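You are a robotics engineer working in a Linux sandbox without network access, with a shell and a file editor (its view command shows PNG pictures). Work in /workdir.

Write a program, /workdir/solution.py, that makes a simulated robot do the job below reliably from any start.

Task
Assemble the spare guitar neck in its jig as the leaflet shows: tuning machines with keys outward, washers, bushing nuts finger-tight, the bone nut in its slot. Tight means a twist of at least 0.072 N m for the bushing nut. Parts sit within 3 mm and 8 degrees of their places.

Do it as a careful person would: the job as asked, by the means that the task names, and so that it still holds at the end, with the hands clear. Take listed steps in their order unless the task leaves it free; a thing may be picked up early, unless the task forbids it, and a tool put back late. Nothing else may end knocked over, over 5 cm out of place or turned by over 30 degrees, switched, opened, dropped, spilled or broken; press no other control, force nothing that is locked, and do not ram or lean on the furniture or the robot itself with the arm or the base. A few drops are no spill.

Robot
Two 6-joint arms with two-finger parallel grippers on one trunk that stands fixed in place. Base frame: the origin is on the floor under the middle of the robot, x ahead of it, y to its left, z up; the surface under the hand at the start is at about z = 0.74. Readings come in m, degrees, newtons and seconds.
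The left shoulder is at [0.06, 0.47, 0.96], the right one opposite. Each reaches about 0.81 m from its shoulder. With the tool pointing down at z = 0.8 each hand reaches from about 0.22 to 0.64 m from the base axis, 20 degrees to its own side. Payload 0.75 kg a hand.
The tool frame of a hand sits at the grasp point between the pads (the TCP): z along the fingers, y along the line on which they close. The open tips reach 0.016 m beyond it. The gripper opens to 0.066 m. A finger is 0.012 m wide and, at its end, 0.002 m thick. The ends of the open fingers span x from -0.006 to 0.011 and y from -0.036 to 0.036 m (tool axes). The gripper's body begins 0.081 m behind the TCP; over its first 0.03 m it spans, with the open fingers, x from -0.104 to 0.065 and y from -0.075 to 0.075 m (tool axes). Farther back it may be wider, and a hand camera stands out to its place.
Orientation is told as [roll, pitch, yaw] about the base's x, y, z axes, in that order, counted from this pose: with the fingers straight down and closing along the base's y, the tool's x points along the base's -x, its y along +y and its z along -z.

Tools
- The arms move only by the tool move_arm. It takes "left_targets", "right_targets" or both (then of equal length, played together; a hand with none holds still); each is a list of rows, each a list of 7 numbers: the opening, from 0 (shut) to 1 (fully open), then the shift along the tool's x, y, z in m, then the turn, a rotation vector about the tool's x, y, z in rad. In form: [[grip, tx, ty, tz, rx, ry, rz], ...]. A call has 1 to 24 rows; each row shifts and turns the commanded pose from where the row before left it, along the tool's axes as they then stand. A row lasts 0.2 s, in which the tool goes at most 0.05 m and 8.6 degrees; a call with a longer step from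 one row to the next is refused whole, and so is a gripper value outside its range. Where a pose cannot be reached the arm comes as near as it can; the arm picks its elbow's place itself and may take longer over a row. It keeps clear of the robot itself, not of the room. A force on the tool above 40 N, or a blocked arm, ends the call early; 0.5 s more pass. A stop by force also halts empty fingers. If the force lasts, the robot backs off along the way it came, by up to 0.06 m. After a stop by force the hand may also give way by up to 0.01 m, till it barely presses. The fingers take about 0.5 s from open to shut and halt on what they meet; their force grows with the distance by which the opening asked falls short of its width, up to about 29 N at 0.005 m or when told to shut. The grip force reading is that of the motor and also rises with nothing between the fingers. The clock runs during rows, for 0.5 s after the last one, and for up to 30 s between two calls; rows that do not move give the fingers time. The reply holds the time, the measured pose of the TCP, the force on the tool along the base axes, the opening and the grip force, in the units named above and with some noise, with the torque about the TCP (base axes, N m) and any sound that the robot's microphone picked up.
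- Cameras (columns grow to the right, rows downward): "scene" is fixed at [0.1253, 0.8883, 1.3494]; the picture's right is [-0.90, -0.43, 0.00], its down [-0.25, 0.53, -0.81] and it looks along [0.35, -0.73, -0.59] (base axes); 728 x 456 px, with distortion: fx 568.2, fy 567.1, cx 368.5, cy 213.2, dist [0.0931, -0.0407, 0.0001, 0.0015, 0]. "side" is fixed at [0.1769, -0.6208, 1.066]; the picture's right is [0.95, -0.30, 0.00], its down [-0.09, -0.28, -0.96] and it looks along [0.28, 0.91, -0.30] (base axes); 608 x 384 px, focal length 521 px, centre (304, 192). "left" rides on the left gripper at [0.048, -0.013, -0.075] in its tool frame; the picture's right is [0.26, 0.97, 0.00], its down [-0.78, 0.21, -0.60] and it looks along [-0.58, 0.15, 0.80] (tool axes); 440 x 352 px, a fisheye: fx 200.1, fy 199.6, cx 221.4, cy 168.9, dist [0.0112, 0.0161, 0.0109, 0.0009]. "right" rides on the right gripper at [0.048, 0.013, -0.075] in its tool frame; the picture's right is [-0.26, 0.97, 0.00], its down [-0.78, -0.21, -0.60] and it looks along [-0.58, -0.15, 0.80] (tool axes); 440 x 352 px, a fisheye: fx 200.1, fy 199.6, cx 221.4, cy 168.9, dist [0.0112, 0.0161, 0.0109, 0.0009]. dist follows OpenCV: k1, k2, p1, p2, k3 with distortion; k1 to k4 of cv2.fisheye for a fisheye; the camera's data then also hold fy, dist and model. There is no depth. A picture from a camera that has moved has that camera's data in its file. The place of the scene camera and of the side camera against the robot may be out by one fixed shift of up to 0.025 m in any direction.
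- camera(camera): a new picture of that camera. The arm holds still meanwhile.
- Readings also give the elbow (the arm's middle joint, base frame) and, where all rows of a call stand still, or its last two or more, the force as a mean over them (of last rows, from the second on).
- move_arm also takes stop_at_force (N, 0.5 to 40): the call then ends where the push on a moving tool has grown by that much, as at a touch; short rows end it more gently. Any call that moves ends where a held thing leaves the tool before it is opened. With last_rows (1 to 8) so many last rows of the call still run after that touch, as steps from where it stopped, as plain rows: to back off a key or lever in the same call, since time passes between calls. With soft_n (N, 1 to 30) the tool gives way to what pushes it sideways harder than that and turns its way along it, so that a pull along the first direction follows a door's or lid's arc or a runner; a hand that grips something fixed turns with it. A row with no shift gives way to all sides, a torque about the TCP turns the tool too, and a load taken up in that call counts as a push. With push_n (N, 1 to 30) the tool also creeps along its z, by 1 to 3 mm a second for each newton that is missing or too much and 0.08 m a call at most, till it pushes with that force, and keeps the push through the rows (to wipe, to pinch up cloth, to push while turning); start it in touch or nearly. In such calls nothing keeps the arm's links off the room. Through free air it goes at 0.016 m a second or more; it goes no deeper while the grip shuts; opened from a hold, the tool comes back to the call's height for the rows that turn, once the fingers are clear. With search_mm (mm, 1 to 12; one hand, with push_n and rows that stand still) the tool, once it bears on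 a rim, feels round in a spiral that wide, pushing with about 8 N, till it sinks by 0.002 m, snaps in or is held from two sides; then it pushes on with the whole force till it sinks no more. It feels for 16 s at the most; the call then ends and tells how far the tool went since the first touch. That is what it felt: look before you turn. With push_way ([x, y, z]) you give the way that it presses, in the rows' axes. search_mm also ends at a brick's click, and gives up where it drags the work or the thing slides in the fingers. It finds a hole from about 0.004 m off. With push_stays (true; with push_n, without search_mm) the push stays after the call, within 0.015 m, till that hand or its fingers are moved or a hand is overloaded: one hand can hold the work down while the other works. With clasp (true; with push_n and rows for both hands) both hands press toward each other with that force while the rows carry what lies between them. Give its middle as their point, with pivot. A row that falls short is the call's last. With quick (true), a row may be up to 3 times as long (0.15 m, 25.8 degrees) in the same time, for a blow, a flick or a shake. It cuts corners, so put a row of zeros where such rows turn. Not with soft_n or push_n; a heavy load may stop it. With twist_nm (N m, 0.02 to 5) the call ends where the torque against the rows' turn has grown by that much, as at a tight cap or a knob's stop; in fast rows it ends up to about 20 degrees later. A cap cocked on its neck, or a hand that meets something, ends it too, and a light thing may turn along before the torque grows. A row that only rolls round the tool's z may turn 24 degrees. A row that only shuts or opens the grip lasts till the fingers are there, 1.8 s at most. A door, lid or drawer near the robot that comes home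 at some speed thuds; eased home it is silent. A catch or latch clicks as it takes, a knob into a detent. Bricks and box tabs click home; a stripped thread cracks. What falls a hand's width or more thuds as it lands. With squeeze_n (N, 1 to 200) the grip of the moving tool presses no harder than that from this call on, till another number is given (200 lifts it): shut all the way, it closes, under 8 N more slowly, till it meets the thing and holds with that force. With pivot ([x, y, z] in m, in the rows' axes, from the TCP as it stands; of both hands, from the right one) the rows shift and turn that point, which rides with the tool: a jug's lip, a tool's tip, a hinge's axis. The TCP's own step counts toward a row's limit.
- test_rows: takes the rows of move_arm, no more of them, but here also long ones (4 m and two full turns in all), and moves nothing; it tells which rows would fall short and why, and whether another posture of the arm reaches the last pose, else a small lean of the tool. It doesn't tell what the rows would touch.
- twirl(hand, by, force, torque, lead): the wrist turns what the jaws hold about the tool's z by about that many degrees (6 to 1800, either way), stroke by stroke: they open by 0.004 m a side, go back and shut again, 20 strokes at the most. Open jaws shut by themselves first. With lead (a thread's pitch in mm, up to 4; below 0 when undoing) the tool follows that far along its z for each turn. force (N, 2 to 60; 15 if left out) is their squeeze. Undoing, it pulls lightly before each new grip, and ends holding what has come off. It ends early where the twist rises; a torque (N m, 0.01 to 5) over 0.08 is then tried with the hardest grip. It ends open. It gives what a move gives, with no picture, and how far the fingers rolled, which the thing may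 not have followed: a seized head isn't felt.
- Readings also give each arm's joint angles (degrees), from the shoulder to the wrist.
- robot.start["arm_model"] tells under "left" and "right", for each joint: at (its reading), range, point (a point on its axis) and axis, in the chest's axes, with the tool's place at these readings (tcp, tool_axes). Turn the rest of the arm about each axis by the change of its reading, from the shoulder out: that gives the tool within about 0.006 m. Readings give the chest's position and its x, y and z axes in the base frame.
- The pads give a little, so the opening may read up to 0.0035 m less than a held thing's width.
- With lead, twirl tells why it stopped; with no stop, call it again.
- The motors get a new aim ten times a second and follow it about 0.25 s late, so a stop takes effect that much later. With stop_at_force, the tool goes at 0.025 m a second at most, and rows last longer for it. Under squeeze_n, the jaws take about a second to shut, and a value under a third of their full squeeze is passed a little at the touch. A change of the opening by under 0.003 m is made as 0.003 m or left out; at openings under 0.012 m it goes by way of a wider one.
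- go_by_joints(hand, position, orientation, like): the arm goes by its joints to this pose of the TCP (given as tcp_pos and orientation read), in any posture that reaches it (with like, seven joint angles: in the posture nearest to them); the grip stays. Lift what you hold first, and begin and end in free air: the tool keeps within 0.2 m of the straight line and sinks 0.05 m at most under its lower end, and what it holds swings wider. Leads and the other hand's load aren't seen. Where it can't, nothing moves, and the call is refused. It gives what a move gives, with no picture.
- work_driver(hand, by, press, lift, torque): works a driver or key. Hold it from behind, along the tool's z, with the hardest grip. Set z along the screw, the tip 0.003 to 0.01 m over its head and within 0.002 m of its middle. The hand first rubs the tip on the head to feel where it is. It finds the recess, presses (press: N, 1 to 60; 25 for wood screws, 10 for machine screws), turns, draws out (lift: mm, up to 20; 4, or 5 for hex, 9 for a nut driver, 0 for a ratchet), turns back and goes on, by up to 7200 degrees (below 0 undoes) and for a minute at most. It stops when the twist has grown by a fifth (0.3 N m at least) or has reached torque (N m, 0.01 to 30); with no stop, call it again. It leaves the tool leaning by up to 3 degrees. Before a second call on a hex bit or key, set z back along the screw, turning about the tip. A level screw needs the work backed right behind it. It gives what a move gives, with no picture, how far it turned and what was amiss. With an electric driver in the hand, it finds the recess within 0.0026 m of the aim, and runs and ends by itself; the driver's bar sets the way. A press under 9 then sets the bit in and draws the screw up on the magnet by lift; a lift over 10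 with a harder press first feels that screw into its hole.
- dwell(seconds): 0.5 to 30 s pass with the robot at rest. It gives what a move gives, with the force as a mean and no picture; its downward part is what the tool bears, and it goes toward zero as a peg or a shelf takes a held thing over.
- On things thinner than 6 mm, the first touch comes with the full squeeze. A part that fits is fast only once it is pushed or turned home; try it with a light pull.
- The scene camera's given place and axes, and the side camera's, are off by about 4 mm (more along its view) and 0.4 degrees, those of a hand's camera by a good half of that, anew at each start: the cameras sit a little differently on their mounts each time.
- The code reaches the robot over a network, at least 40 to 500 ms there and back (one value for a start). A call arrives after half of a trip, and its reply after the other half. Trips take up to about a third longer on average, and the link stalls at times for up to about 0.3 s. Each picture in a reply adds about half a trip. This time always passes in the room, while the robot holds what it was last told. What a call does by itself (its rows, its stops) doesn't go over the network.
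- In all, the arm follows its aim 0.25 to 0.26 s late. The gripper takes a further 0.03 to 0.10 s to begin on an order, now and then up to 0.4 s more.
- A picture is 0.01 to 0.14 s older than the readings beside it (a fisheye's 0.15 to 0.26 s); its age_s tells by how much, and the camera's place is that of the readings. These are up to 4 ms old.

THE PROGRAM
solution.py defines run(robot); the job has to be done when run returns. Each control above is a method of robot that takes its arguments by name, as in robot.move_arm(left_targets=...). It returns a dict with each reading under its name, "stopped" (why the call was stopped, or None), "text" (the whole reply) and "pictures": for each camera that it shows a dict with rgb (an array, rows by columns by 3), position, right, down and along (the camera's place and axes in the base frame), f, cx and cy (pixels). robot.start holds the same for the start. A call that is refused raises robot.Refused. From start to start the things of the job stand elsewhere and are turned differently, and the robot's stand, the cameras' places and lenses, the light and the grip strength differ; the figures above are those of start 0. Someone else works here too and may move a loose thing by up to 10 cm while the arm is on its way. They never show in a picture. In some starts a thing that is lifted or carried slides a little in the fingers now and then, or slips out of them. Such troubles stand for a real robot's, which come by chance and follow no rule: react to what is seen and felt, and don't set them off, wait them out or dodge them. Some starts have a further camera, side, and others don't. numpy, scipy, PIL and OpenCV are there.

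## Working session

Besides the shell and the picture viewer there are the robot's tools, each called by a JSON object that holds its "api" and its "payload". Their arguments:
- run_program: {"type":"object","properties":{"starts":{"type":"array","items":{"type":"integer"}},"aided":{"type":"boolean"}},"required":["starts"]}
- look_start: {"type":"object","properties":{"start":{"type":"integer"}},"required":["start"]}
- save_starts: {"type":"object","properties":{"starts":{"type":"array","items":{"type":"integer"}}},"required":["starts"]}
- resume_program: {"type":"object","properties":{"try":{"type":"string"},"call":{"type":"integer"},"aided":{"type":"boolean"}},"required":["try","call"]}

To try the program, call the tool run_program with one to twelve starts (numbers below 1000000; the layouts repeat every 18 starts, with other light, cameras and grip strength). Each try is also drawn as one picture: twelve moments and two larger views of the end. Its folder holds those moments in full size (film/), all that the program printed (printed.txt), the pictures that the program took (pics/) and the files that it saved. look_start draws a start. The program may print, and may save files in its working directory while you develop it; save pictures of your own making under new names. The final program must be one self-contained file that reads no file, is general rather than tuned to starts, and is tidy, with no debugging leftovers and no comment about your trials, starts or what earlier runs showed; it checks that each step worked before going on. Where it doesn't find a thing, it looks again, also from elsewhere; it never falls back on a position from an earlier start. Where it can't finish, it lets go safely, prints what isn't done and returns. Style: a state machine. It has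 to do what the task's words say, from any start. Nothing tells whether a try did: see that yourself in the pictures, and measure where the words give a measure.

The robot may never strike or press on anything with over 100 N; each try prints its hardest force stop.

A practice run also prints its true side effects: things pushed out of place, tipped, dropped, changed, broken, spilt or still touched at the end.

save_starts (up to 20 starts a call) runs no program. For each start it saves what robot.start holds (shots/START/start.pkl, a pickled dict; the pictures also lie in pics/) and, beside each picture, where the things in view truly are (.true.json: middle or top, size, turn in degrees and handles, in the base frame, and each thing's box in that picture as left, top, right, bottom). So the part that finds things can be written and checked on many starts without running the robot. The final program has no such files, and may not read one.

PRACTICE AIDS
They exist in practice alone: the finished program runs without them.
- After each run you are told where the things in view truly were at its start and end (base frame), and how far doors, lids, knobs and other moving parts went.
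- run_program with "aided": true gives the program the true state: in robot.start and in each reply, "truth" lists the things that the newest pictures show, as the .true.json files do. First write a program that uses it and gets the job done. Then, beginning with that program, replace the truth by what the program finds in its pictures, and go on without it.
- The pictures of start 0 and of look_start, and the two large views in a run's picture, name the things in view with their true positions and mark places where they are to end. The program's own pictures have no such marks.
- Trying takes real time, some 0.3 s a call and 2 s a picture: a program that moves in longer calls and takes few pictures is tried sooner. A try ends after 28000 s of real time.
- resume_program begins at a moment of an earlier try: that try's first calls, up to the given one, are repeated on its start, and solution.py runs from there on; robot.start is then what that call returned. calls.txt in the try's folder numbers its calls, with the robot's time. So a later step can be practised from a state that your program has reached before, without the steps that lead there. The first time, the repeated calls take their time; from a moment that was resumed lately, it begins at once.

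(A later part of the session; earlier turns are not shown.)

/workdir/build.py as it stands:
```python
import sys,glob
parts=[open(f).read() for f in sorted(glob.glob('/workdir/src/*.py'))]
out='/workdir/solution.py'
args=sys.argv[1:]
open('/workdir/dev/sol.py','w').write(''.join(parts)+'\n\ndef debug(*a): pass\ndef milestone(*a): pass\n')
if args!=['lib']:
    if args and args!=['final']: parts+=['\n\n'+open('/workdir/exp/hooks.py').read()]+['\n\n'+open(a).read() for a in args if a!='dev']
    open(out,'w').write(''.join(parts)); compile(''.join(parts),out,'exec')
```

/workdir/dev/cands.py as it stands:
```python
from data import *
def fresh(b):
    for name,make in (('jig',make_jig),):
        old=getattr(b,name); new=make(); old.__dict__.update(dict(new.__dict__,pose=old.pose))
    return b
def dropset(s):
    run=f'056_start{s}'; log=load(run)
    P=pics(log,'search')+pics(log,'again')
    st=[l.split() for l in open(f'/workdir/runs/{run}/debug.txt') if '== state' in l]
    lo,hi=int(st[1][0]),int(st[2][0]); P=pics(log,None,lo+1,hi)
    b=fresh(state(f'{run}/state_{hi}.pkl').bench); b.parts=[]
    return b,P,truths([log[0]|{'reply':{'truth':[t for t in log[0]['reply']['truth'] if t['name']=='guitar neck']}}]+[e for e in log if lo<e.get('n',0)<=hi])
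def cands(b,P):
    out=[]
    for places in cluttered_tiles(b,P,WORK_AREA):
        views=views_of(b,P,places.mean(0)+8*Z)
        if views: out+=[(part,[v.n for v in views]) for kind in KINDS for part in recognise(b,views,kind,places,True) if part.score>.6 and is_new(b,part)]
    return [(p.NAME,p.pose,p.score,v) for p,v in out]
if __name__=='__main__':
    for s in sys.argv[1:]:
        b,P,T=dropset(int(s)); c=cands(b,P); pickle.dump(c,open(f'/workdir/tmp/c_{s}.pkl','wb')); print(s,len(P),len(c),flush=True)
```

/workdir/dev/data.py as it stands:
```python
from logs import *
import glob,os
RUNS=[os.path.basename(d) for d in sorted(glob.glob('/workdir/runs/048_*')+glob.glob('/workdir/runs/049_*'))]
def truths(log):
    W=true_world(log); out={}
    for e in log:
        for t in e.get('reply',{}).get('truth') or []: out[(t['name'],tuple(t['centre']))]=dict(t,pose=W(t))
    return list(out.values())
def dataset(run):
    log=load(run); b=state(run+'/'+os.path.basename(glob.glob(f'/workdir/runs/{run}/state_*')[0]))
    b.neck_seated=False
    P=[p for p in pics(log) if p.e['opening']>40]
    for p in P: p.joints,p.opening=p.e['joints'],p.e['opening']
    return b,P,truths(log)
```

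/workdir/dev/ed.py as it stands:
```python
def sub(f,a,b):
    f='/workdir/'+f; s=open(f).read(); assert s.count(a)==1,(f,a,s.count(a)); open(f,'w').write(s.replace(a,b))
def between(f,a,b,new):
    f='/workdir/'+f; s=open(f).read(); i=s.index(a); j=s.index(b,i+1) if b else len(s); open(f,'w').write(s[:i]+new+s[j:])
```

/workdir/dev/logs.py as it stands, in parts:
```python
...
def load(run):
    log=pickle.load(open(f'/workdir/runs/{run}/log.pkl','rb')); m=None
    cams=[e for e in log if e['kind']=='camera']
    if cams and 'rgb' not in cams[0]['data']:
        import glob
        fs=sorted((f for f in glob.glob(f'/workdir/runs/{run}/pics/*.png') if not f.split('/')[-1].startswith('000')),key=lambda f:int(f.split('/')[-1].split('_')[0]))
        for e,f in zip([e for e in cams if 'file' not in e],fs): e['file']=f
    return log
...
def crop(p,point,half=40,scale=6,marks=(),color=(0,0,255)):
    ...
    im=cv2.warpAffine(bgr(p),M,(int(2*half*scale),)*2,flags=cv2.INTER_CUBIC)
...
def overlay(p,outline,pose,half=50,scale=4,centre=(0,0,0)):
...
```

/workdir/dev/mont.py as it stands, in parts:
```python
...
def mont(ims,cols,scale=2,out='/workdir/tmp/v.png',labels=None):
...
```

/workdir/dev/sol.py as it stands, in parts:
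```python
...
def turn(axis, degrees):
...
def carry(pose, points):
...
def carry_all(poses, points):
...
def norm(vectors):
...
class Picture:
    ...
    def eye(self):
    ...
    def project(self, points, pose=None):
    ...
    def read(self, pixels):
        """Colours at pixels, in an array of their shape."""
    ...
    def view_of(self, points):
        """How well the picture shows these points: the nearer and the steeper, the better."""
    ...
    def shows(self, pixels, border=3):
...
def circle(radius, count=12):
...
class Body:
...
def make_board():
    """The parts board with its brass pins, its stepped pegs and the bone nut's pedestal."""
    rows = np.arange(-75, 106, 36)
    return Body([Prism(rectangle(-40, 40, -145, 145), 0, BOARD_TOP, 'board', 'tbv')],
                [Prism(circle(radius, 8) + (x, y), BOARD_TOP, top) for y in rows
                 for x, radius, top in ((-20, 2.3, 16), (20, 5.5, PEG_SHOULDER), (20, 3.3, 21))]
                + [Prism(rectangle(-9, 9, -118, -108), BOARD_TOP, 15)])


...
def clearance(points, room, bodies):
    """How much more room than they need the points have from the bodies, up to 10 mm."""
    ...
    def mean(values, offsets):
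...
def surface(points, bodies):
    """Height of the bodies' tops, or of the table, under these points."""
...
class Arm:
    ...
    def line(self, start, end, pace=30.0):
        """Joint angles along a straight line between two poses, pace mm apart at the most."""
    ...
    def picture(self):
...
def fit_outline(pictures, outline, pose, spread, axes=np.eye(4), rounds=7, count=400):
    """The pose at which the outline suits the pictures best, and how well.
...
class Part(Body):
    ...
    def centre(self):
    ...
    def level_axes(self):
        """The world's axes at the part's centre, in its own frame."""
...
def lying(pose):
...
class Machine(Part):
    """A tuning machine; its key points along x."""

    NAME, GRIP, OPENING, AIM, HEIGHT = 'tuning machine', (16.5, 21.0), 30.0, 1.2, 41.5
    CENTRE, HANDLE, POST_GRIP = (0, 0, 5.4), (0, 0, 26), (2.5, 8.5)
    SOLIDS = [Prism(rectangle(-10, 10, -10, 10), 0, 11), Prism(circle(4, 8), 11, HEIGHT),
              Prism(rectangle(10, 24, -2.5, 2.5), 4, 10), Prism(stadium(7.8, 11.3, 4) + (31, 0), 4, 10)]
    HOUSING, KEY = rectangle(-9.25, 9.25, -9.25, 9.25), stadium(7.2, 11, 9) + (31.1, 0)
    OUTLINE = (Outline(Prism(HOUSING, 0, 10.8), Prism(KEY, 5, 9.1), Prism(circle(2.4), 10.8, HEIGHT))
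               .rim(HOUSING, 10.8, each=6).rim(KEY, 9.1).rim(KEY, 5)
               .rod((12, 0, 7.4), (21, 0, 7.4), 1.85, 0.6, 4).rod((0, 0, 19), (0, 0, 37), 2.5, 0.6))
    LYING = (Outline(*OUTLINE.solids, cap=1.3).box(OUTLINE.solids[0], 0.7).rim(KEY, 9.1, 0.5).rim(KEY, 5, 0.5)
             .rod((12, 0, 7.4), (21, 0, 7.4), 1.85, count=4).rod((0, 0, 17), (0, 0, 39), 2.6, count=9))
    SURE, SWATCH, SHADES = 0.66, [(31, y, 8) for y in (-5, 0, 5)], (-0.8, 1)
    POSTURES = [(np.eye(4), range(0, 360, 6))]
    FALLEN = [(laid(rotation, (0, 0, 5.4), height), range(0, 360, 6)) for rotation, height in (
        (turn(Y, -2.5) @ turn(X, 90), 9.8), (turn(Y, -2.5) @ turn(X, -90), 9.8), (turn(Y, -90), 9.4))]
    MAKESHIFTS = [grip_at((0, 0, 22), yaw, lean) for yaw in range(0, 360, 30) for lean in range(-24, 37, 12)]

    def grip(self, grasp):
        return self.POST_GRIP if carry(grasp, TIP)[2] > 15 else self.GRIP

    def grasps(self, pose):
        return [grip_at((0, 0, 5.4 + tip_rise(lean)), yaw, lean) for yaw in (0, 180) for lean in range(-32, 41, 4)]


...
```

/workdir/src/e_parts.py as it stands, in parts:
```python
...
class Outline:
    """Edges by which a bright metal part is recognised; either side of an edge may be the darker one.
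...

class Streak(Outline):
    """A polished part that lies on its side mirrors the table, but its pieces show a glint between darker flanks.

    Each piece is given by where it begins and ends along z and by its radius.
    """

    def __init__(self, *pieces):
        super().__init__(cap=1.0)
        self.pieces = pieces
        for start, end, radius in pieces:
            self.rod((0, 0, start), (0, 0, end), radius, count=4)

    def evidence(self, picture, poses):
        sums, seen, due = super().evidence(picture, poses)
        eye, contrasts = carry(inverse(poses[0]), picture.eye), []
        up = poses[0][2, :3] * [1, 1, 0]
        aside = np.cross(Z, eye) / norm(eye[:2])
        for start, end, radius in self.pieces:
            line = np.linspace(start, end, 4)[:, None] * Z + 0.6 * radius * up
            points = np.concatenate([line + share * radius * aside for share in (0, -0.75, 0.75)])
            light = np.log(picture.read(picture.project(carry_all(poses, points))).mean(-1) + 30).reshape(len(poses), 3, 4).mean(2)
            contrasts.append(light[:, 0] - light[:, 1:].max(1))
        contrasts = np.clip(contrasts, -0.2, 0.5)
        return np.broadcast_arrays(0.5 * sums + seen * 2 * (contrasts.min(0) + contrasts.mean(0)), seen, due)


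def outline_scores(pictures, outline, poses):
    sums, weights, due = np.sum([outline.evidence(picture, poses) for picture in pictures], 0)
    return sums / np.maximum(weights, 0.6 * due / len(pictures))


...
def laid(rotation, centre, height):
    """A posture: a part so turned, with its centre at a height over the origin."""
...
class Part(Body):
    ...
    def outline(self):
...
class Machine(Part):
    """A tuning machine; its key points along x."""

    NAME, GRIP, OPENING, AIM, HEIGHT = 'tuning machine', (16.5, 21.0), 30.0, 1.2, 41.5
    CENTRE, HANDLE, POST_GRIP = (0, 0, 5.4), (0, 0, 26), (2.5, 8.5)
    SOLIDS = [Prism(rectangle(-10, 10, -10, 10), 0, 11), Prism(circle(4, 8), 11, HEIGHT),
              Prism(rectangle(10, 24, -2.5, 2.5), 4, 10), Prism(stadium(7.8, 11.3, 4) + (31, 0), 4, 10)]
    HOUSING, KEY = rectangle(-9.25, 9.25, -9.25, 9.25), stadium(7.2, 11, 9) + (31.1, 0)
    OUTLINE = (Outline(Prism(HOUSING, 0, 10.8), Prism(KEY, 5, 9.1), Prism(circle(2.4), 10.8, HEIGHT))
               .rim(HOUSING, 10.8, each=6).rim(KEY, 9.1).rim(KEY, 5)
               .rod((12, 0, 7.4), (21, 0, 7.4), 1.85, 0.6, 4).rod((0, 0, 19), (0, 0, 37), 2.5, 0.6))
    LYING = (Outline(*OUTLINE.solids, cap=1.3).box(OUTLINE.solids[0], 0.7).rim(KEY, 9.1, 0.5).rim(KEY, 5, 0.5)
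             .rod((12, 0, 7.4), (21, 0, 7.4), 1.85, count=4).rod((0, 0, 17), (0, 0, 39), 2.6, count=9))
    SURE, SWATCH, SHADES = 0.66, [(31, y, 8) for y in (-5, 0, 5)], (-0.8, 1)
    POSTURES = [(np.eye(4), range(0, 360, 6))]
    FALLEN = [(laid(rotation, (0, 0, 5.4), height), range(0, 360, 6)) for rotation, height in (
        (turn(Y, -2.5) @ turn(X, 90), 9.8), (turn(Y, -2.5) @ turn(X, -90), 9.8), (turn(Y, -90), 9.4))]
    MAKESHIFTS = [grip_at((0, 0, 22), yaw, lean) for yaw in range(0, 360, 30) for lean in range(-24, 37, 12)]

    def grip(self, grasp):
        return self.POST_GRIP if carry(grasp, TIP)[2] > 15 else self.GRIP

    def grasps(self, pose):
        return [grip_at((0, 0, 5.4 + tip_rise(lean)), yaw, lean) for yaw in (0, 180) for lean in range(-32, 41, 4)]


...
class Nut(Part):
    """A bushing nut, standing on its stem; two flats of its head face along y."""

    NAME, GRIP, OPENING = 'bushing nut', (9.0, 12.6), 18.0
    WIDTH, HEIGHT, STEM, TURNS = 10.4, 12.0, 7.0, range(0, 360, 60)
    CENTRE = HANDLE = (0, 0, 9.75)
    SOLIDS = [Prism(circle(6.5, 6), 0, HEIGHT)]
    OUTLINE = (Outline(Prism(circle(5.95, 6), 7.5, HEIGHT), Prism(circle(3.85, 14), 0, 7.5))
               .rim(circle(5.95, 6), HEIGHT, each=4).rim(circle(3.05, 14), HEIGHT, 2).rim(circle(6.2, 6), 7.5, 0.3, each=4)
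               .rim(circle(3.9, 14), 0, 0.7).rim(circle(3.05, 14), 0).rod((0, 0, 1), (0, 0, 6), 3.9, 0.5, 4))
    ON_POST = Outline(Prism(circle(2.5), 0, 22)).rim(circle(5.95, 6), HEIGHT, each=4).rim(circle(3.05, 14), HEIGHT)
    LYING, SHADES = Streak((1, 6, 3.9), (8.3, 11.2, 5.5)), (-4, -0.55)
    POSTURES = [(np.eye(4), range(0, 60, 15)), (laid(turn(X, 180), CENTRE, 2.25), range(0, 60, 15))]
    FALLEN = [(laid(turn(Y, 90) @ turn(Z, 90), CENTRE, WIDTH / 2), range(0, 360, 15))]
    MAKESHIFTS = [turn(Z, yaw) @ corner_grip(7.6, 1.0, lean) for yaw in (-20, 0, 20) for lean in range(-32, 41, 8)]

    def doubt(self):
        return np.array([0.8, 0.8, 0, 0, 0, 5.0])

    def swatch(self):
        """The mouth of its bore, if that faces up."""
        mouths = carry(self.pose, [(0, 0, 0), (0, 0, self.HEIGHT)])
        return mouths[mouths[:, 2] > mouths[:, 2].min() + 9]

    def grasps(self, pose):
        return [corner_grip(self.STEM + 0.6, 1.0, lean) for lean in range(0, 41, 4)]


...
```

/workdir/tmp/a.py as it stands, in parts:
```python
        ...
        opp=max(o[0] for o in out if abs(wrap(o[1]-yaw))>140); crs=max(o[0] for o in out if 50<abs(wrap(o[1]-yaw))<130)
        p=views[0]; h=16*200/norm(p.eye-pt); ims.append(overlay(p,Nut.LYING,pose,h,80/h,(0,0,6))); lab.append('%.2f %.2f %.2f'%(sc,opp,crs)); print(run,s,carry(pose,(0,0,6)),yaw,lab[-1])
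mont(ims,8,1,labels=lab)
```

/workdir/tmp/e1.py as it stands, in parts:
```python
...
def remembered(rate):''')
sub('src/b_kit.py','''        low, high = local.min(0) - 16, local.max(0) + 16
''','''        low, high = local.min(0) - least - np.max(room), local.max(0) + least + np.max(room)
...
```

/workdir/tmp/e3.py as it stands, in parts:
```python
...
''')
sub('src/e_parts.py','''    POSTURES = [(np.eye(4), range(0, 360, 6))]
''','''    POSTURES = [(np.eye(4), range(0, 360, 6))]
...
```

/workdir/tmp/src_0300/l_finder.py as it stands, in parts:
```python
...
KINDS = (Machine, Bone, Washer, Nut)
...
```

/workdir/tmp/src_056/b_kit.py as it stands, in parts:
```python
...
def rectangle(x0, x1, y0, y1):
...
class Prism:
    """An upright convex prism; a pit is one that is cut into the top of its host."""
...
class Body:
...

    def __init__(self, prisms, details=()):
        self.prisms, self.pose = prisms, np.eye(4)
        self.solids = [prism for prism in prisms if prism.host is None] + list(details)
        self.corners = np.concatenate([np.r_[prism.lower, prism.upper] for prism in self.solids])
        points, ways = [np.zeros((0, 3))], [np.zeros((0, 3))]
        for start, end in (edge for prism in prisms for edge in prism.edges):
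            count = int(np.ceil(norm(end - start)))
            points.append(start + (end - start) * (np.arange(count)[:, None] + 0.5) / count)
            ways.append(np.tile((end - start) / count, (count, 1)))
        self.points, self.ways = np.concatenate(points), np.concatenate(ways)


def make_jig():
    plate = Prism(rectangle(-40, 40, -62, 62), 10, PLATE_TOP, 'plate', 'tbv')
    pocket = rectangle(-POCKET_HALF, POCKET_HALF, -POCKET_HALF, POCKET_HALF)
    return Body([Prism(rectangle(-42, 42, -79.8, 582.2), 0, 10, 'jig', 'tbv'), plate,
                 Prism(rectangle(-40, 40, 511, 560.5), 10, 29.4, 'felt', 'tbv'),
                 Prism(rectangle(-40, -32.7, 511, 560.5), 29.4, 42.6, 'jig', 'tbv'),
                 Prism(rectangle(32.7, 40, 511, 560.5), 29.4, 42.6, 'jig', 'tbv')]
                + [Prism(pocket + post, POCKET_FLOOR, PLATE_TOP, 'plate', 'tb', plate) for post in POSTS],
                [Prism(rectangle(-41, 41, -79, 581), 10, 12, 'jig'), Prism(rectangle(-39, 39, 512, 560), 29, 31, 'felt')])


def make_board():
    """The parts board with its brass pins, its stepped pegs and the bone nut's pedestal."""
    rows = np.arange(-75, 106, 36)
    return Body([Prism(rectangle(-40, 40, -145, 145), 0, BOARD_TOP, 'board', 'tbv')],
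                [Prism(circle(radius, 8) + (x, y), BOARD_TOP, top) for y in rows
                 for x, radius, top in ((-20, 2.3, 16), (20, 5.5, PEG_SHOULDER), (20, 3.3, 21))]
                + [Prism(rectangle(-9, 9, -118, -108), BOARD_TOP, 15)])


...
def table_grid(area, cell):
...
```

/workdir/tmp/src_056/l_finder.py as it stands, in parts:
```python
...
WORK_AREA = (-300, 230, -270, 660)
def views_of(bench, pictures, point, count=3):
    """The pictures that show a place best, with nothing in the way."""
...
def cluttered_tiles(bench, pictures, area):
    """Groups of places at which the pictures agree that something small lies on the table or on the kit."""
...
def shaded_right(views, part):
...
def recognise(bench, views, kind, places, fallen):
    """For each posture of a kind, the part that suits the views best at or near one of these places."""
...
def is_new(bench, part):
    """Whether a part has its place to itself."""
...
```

View /workdir/tmp/v.png

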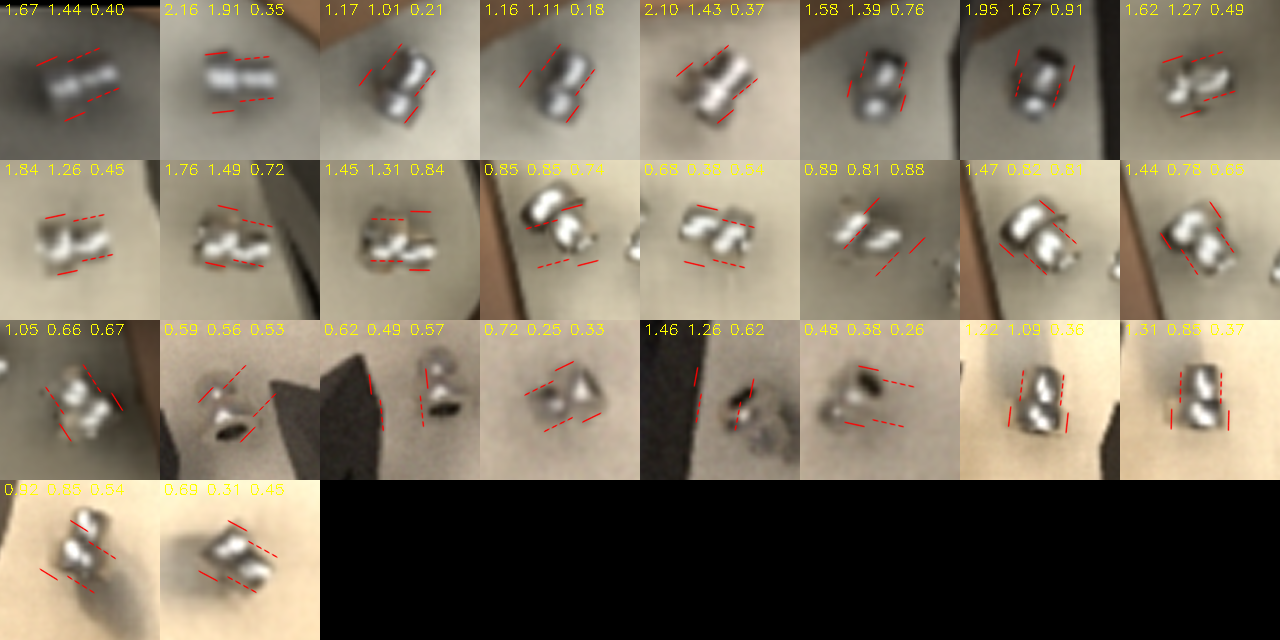

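```bash
cd /workdir; cat > tmp/e.py <<'E'
import sys; sys.path.insert(0,'/workdir/dev')
from ed import *
between('src/e_parts.py','class Streak(Outline):','def outline_scores(','''class Glint:
    """A polished nut that lies on its side mirrors the table and has no clear outline.

    It shows as a busy patch in calm surroundings, with a bright streak along its axis.
    """

    PATCH = np.array([(x, z) for z in (1, 3.5, 6, 8.5, 11) for x in np.array([-0.8, 0, 0.8]) * (3.9 if z < 7 else 5.4)])
    RING = circle(10.5, 15) + (0, 6)

    def evidence(self, picture, poses):
        up = poses[0][2, :3]
        points = np.array([x * np.cross(Z, up) + z * Z for x, z in np.r_[self.PATCH, self.RING]]) + 1.5 * up
        pixels = picture.project(carry_all(poses, points))
        if not picture.shows(pixels[0, :15]).all():
            return np.broadcast_arrays(np.zeros(len(poses)), 0.0, 50.0)
        edges = picture.edges(pixels)
        busy = np.minimum(np.log(np.sqrt(edges[..., 0] + edges[..., 2]) + 0.03), -1.5)
        calm = busy[:, 15:][:, picture.shows(pixels[0, 15:])]
        light = np.log(picture.read(pixels[:, :15]).mean(-1) + 30).reshape(-1, 5, 3)
        streak = np.clip(light[..., 1] - light[..., ::2].max(-1), -0.1, 0.3).mean(1)
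        return np.broadcast_arrays(50 * (busy[:, :15].mean(1) - calm.mean(1) + 2 * streak), 50.0, 50.0)


''')
sub('src/e_parts.py','Streak((1, 6, 3.9), (8.3, 11.2, 5.5))','Glint()')
E
python3 tmp/e.py; python3 build.py lib; sed -i 's/overlay(p,Nut.LYING,pose,h,80\/h,(0,0,6))/crop(p,carry(pose,(0,0,6)),h,80\/h,[carry(pose,[(0,-4,0),(0,4,0),(0,4,7.5),(0,5.5,7.5),(0,5.5,12),(0,-5.5,12),(0,-5.5,7.5),(0,-4,7.5),(0,-4,0)]@turn(Z,90)[:3,:3])])/' tmp/a.py; dev/py tmp/a.py
```

```text
056_start3 (192, 194) [-78.65  81.65   5.2 ] 315 1.26 1.23 0.89
056_start3 (369,) [-79.65  79.65   5.2 ] 315 1.46 1.34 0.96
056_start3 (338,) [-79.65  80.65   5.2 ] 315 1.44 1.43 1.05
056_start3 (328,) [-80.35  80.35   5.2 ] 135 1.59 1.55 1.13
056_start3 (444,) [-78.65  80.65   5.2 ] 315 1.84 1.80 1.46
056_start3 (347,) [-79.65  79.65   5.2 ] 315 1.43 1.34 1.15
056_start3 (357,) [-79.35  80.35   5.2 ] 135 1.59 1.45 1.25
056_start10 (194, 196) [   8.   -104.25    5.2 ] 270 1.37 1.35 0.99
056_start10 (211,) [   7.   -105.75    5.2 ] 90 1.84 1.77 1.44
056_start10 (215,) [   7.   -105.75    5.2 ] 90 1.72 0.00 1.52
056_start10 (217,) [   7.   -104.25    5.2 ] 270 1.60 1.55 1.39
056_start10 (454,) [  -0.97 -107.62    5.2 ] 75 1.54 1.24 1.34
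056_start10 (452,) [  -0.97 -107.62    5.2 ] 75 1.52 1.27 1.35
056_start10 (438, 440) [  -1.88 -106.25    5.2 ] 60 1.31 1.19 1.05
056_start10 (454,) [ 11.38 -90.97   5.2 ] 15 1.31 1.00 1.13
056_start10 (452,) [  9.38 -91.97   5.2 ] 15 1.46 1.09 1.20
056_start10 (438, 440) [ 11.38 -90.97   5.2 ] 15 1.22 1.10 1.03
056_start0 (607,) [ -50.88 -152.75    5.2 ] 300 0.97 0.94 0.86
056_start0 (605,) [ -49.38 -151.97    5.2 ] 165 1.09 1.04 1.06
056_start0 (573,) [ -51.03 -152.62    5.2 ] 105 1.25 1.18 1.16
056_start0 (534,) [ -57.97 -147.62    5.2 ] 75 1.15 0.90 0.86
056_start0 (563, 561) [ -51.12 -152.75    5.2 ] 240 1.06 1.03 0.96
056_start13 (880,) [-117.    351.25    5.2 ] 90 1.72 1.56 1.28
056_start13 (878,) [-117.    351.25    5.2 ] 90 1.70 1.55 1.34
056_start13 (977,) [-146.03  238.62    5.2 ] 255 1.40 1.27 1.28
056_start13 (985, 987) [-147.03  237.62    5.2 ] 255 1.37 1.26 1.28
```

View /workdir/tmp/v.png

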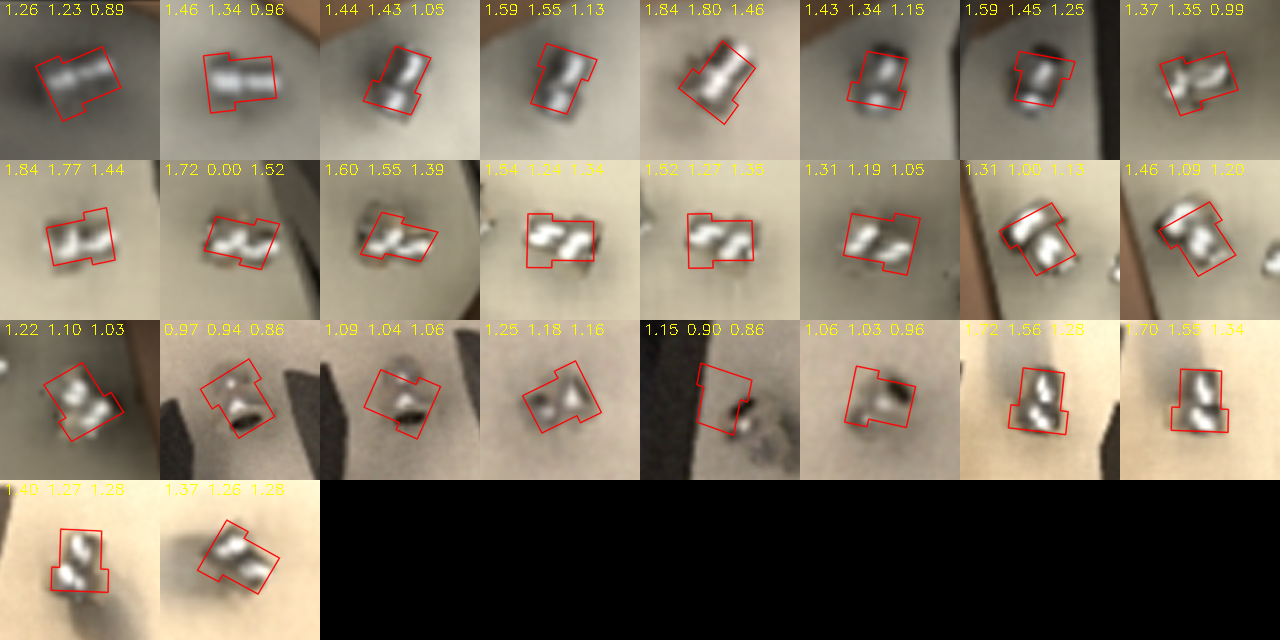

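```bash
cd /workdir; cat > tmp/e.py <<'E'
import sys; sys.path.insert(0,'/workdir/dev')
from ed import *
between('src/l_finder.py','def recognise(','def is_new(','''def recognise(bench, views, kind, places, fallen):
    """For each posture of a kind, the part that suits the views best at or near one of these places."""
    places = places[np.argsort(norm(places - places.mean(0)))]
    on_board = bool(surface(places[0], [bench.board]))
    for posture, yaws in kind.POSTURES + kind.ON_BOARD * on_board + kind.FALLEN * fallen:
        part, best = kind(posture), -1.0
        for yaw in yaws:
            poses = np.tile(turn(Z, yaw) @ posture, (len(places), 1, 1))
            poses[:, :3, 3] += places
            scores = outline_scores(views[:2] if len(yaws) > 20 else views, part.outline, poses)
            if scores.max() > best:
                part.pose, best = poses[scores.argmax()], scores.max()
        if best > 0.55 * kind.SURE:
            spread = (0.8, 0.8, 0, 0, 0, (len(yaws) > 1) * yaws.step / 2)
            part.pose, part.score = fit_outline(views, part.outline, part.pose, spread, part.level_axes(), 5, 60)
            if shaded_right(views, part):
                yield part


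''')
E
python3 tmp/e.py; python3 build.py lib
cat > tmp/a.py <<'E'
from cands import *
import time
kind={'n':Nut,'m':Machine,'b':Bone}[sys.argv[1]]; kind.POSTURES=[]; kind.ON_BOARD=[]
ims=[]
for s in map(int,sys.argv[2:]):
    b,P,T=dropset(s); V={p.n:p for p in P}; K={k.NAME:k for k in KINDS}
    for n,pose,sc,v in sorted(pickle.load(open(f'tmp/c_{s}.pkl','rb')),key=lambda c:(c[0]!='tuning machine',-c[2])):
        p=K[n](pose)
        if not lying(pose) and sc>(.85 if n=='tuning machine' else 1) and n!='bone nut' and is_new(b,p): b.parts.append(p)
    t=time.time(); out=[]; nt=0
    for places in cluttered_tiles(b,P,WORK_AREA):
        places=places[[clearance(p[None]+3*Z,0,b.parts)>3 for p in places]]
        if len(places)<4: continue
        views=views_of(b,P,places.mean(0)+8*Z); nt+=1
        if views: out+=[(part,views) for part in recognise(b,views,kind,places,True) if is_new(b,part)]
    print(s,len(b.parts),nt,len(out),time.time()-t,flush=True); keep=[]
    for part,views in sorted(out,key=lambda o:-o[0].score):
        if all(norm(k.centre-part.centre)>8 for k in keep):
            keep.append(part); p=views[0]; h=(16 if kind is Nut else 45)*200/norm(p.eye-part.centre)
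            im=crop(p,part.centre,h,60/h) if kind is Nut else overlay(p,part.outline,part.pose,h,60/h,part.CENTRE)
            cv2.putText(im,'%.0f,%.0f'%tuple(part.centre[:2]),(3,115),0,.45,(0,255,255),1); ims.append((part.score,s,im))
pickle.dump(ims,open('tmp/ims_%s%s.pkl'%tuple(sys.argv[1:3]),'wb'))
E
cat > tmp/b.py <<'E'
from logs import *
import glob
ims=sorted([i for f in glob.glob(f'tmp/ims_{sys.argv[1]}*.pkl') for i in pickle.load(open(f,'rb'))],key=lambda i:-i[0])[:int(sys.argv[2])]
mont([i[2] for i in ims],12,1,labels=['%d %.2f'%(i[1],i[0]) for i in ims])
E
dev/py tmp/a.py n 0 3 6 & dev/py tmp/a.py n 9 10 15; wait; dev/py tmp/b.py n 72
```

```text
0 15 411 67 72.62654542922974
9 17 382 56 73.93165731430054
3 16 302 43 54.485679149627686
10 17 427 74 79.8738067150116
6 14 370 65 67.78515434265137
15 16 322 43 59.81699204444885
```

View /workdir/tmp/v.png

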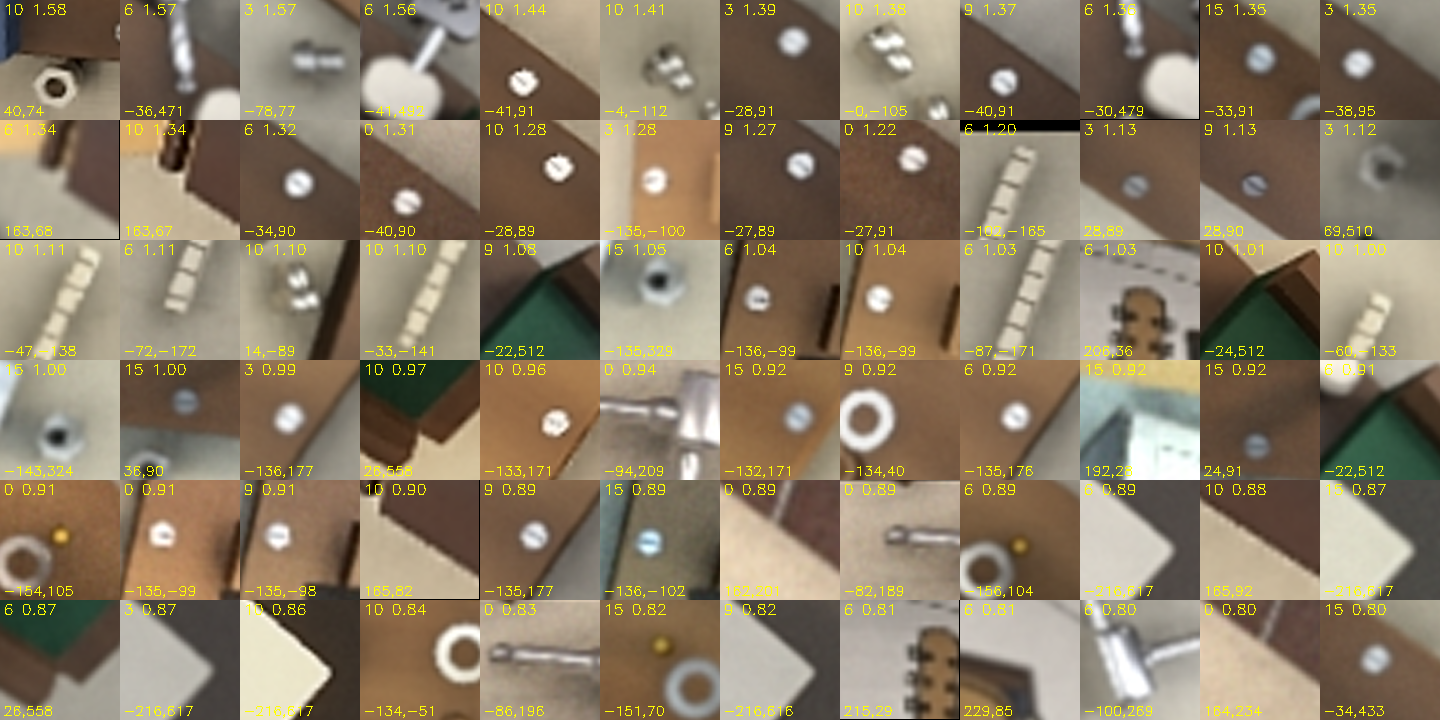

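```bash
cd /workdir; (dev/py tmp/a.py m 0 > tmp/o1 & dev/py tmp/a.py m 6 >tmp/o2; wait; cat tmp/o1 tmp/o2); dev/py tmp/b.py m 36; cp tmp/v.png tmp/v1.png
cat > tmp/c.py <<'E'
from cands import *
b,P,T=dropset(3)
def mosaic(T,x0,x1,y0,y1,z,res=.5):
    g=carry(T,np.stack(np.meshgrid(np.arange(x0,x1,res),np.arange(y0,y1,res),[z],indexing='ij'),-1)[:,:,0]); s=0;w=1e-9
    for p in P:
        q=p.view_of(g)**3; s=s+q[...,None]*p.read(p.project(g)); w=w+q
    return np.clip(s/w[...,None],0,255).astype(np.uint8)[...,::-1].copy()
a=mosaic(np.eye(4),-50,50,-90,600,12); c=mosaic(b.board.pose,-50,50,-150,150,8)
for im,x0,y0 in((a,-50,-90),(c,-50,-150)):
    m=(im.min(2)>150).astype(np.uint8) if 0 else ((im[...,0].astype(int)>im[...,2]*.85)&(im.min(2)>70)).astype(np.uint8)
    n,l,st,ce=cv2.connectedComponentsWithStats(m)
    print([(round(x0+y*.5,1),round(y0+x*.5,1),s[4]) for s,(x,y) in zip(st,ce) if 50<s[4]<250])
v=cv2.imread('tmp/v1.png'); M=np.zeros((760,1440,3),np.uint8); M[:360]=v[:360]; M[360:560,:1380]=a; M[560:,:600]=c; cv2.imwrite('tmp/v.png',M)
E
dev/py tmp/c.py
```

```text
0 15 411 21 196.237619638443
6 14 370 28 183.72016096115112
[(np.float64(-33.1), np.float64(90.3), np.int32(217)), (np.float64(-33.2), np.float64(430.5), np.int32(199)), (np.float64(-24.5), np.float64(378.8), np.int32(123)), (np.float64(7.8), np.float64(-59.6), np.int32(100)), (np.float64(32.9), np.float64(89.9), np.int32(140)), (np.float64(32.9), np.float64(430.6), np.int32(195))]
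[(np.float64(-45.4), np.float64(-63.3), np.int32(52)), (np.float64(-44.8), np.float64(-75.1), np.int32(59)), (np.float64(0.1), np.float64(138.3), np.int32(165)), (np.float64(0.3), np.float64(-138.2), np.int32(112))]
```

View /workdir/tmp/v.png

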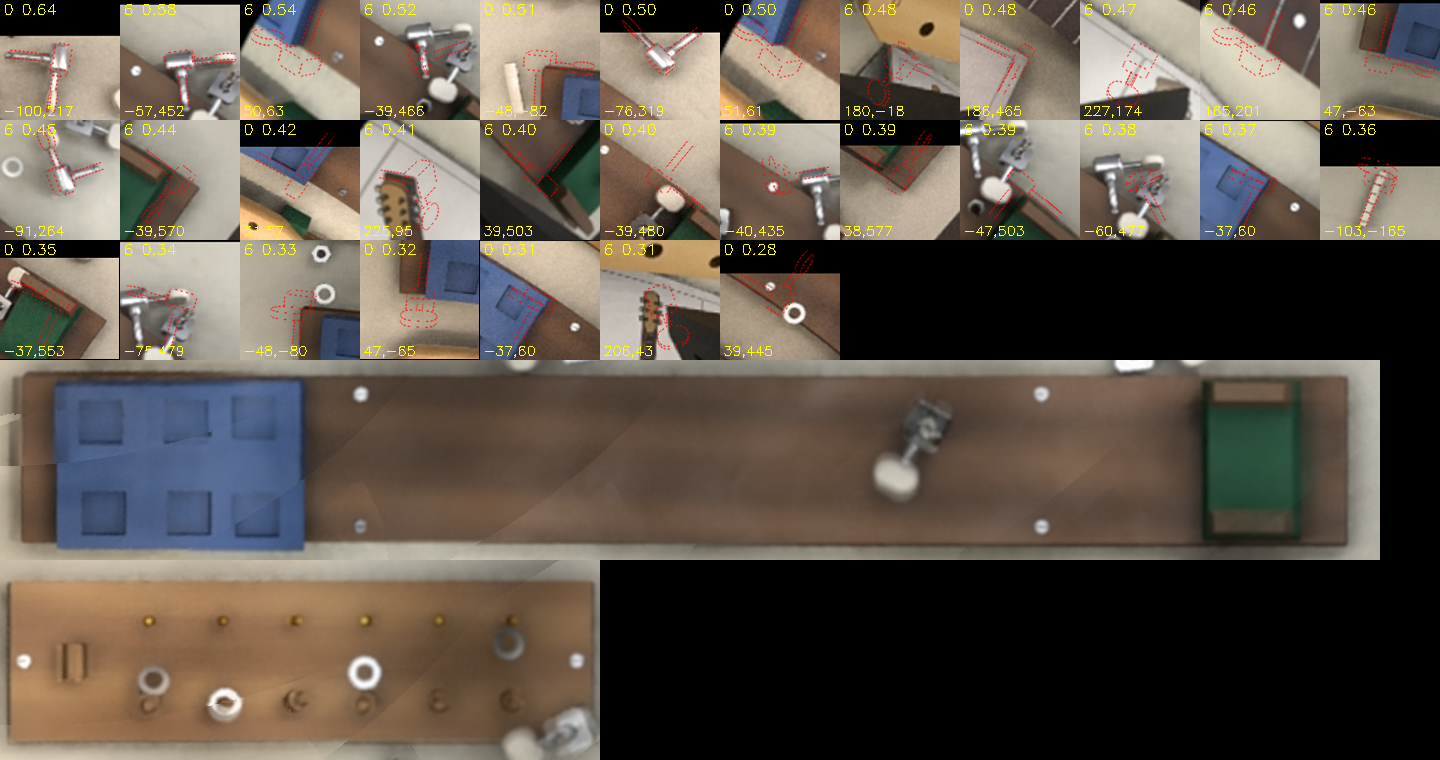

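```bash
cd /workdir; cat > tmp/e.py <<'E'
import sys; sys.path.insert(0,'/workdir/dev')
from ed import *
between('src/e_parts.py','class Glint:','def outline_scores(','''class Glint:
    """A polished part that lies on its side mirrors the table and has no clear outline.

    Each of its pieces shows as a busy patch in calm surroundings, with a bright streak along its middle. A piece is a
    rod, given by its ends along the part's x and z and by its radius.
    """

    def __init__(self, *pieces):
        rods = [(np.linspace(start, end, 5), radius) for start, end, radius in pieces]
        self.patches = np.array([line[:, None] + np.outer((-0.8, 0, 0.8), (line[-1] - line[0])[::-1] * [-1, 1])
                                 * radius / norm(line[-1] - line[0]) for line, radius in rods])
        grid = table_grid((-20, 50, -15, 55), 2.5).reshape(-1, 3)[:, :2]
        apart = norm(grid[:, None] - self.patches.reshape(-1, 2)).min(1)
        self.ring = grid[(apart > 5) & (apart < 7)]

    def evidence(self, picture, poses):
        up = poses[0][2, :3]
        axes = np.array([np.cross(up, Z) * np.sign(up[1]), Z])
        patches, ring = (picture.project(carry_all(poses, points.reshape(-1, 2) @ axes + 1.5 * up))
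                         for points in (self.patches, self.ring))
        if not picture.shows(patches[0]).all():
            return np.broadcast_arrays(np.zeros(len(poses)), 0.0, 1.0)
        inside, outside = (np.minimum(np.log(np.sqrt(picture.edges(pixels)[..., ::2].sum(-1)) + 0.03), -1.5)
                           for pixels in (patches, ring[:, picture.shows(ring[0])]))
        light = np.log(picture.read(patches).mean(-1) + 30).reshape(len(poses), -1, 5, 3)
        streak = np.clip(light[..., 1] - light[..., ::2].max(-1), -0.1, 0.3)
        pieces = inside.reshape(len(poses), -1, 15).mean(2) + 2 * streak.mean(2)
        return np.broadcast_arrays((pieces.mean(1) + pieces.min(1)) / 2 - outside.mean(1), 1.0, 1.0)


''')
sub('src/e_parts.py','Glint()','Glint(((0, 1), (0, 6), 3.9), ((0, 8), (0, 11), 5.4))')
between('src/e_parts.py','    LYING = (Outline(*OUTLINE.solids','    SURE, SWATCH','''    LYING = Glint(((-8, 5.4), (8, 5.4), 5.4), ((0, 14), (0, 40), 3), ((12, 7), (36, 7), 2.8))
''')
between('src/e_parts.py','    FALLEN = [(laid(rotation, (0, 0, 5.4)','    MAKESHIFTS = [grip_at','''    FALLEN = [(laid(turn(Y, -2.5) @ turn(X, roll), CENTRE, 9.8), range(0, 360, 6)) for roll in (90, -90)]
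''')
sub('src/b_kit.py',"""Prism(rectangle(-39, 39, 512, 560), 29, 31, 'felt')])
""","""Prism(rectangle(-39, 39, 512, 560), 29, 31, 'felt')],
                [(x, y) for x in (-33, 33) for y in (90.2, 430.5)])
""")
sub('src/b_kit.py',"""BOARD_TOP, 15)])
""","""BOARD_TOP, 15)], [(0, -138.2), (0, 138.2)])
""")
sub('src/b_kit.py',"""    def __init__(self, prisms, details=()):
        self.prisms, self.pose = prisms, np.eye(4)
""","""    def __init__(self, prisms, details=(), screws=()):
        self.prisms, self.screws, self.pose = prisms, screws, np.eye(4)
""")
E
python3 tmp/e.py; python3 build.py lib; sed -i "s/(('jig',make_jig),)/(('jig',make_jig),('board',make_board),('neck',make_neck),('rest',make_rest))/" dev/cands.py
sed -i 's/else overlay(p,part.outline,part.pose,h,60\/h,part.CENTRE)/else overlay(p,part.OUTLINE,part.pose,h,60\/h,part.CENTRE)/; s/cluttered_tiles(b,P,WORK_AREA)/cluttered_tiles(b,P,(-220,80,-200,620))/' tmp/a.py
(dev/py tmp/a.py m 0 > tmp/o1 & dev/py tmp/a.py m 6 >tmp/o2; wait; cat tmp/o1 tmp/o2); dev/py tmp/b.py m 36
```

```text
Traceback (most recent call last):
  File "/workdir/tmp/a.py", line 1, in <module>
    from cands import *
  File "/workdir/dev/cands.py", line 1, in <module>
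    from data import *
  File "/workdir/dev/data.py", line 1, in <module>
    from logs import *
  File "/workdir/dev/logs.py", line 3, in <module>
    from sol import *
  File "/workdir/dev/sol.py", line 1315, in <module>
    class Machine(Part):
  File "/workdir/dev/sol.py", line 1329, in Machine
    FALLEN = [(laid(turn(Y, -2.5) @ turn(X, roll), CENTRE, 9.8), range(0, 360, 6)) for roll in (90, -90)]
                                                   ^^^^^^
NameError: name 'CENTRE' is not defined
Traceback (most recent call last):
  File "/workdir/tmp/a.py", line 1, in <module>
    from cands import *
  File "/workdir/dev/cands.py", line 1, in <module>
    from data import *
  File "/workdir/dev/data.py", line 1, in <module>
    from logs import *
  File "/workdir/dev/logs.py", line 3, in <module>
    from sol import *
  File "/workdir/dev/sol.py", line 1315, in <module>
    class Machine(Part):
  File "/workdir/dev/sol.py", line 1329, in Machine
    FALLEN = [(laid(turn(Y, -2.5) @ turn(X, roll), CENTRE, 9.8), range(0, 360, 6)) for roll in (90, -90)]
                                                   ^^^^^^
NameError: name 'CENTRE' is not defined
Traceback (most recent call last):
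  File "/workdir/tmp/b.py", line 1, in <module>
    from logs import *
  File "/workdir/dev/logs.py", line 3, in <module>
    from sol import *
  File "/workdir/dev/sol.py", line 1315, in <module>
    class Machine(Part):
  File "/workdir/dev/sol.py", line 1329, in Machine
    FALLEN = [(laid(turn(Y, -2.5) @ turn(X, roll), CENTRE, 9.8), range(0, 360, 6)) for roll in (90, -90)]
                                                   ^^^^^^
NameError: name 'CENTRE' is not defined
```

View /workdir/tmp/v.png

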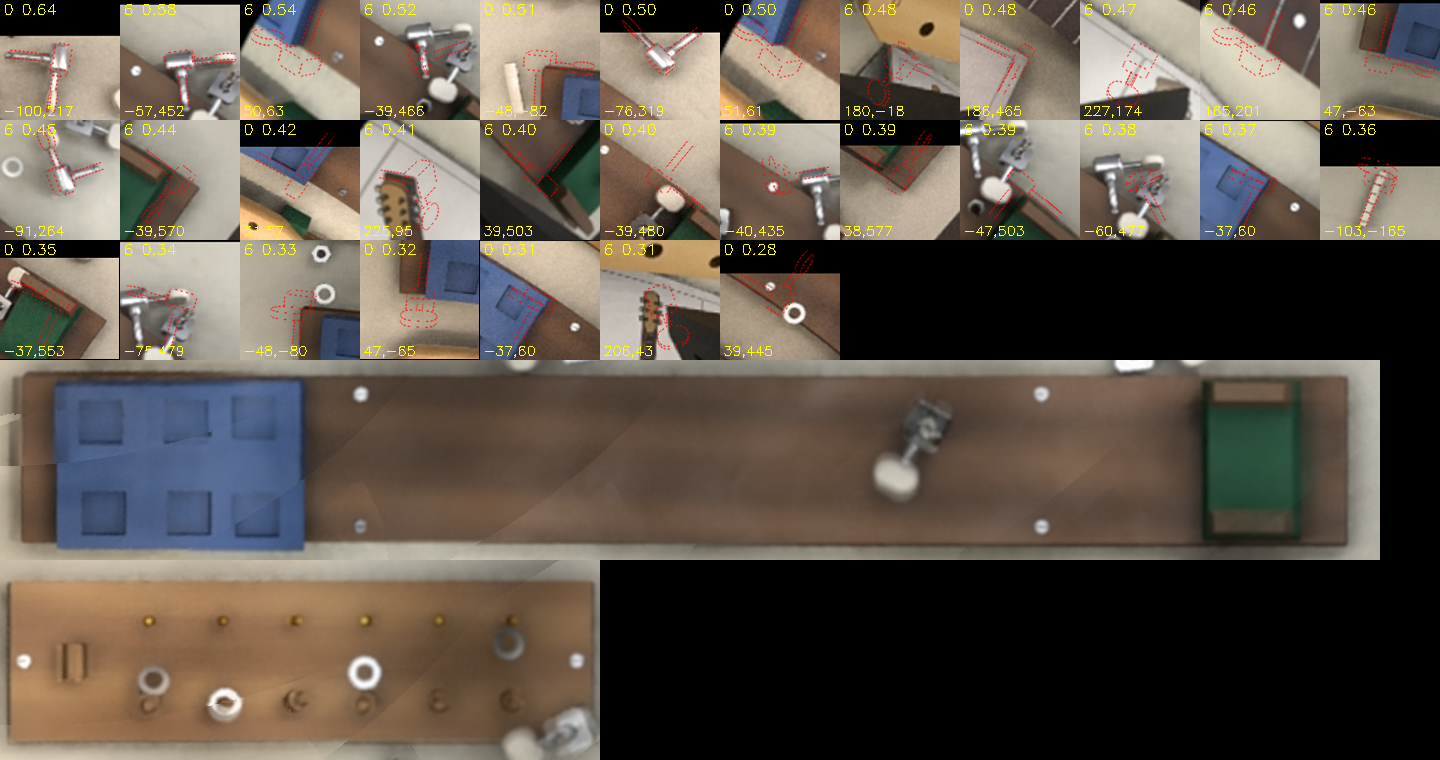

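```bash
cd /workdir; sed -i 's/turn(X, roll), CENTRE, 9.8)/turn(X, roll), (0, 0, 5.4), 9.8)/' src/e_parts.py; python3 build.py lib; rm tmp/ims_m*
(dev/py tmp/a.py m 0 > tmp/o1 & dev/py tmp/a.py m 6 >tmp/o2; wait; cat tmp/o1 tmp/o2); dev/py tmp/b.py m 36
```

```text
0 15 206 22 121.06050276756287
6 14 174 25 114.1218683719635
```

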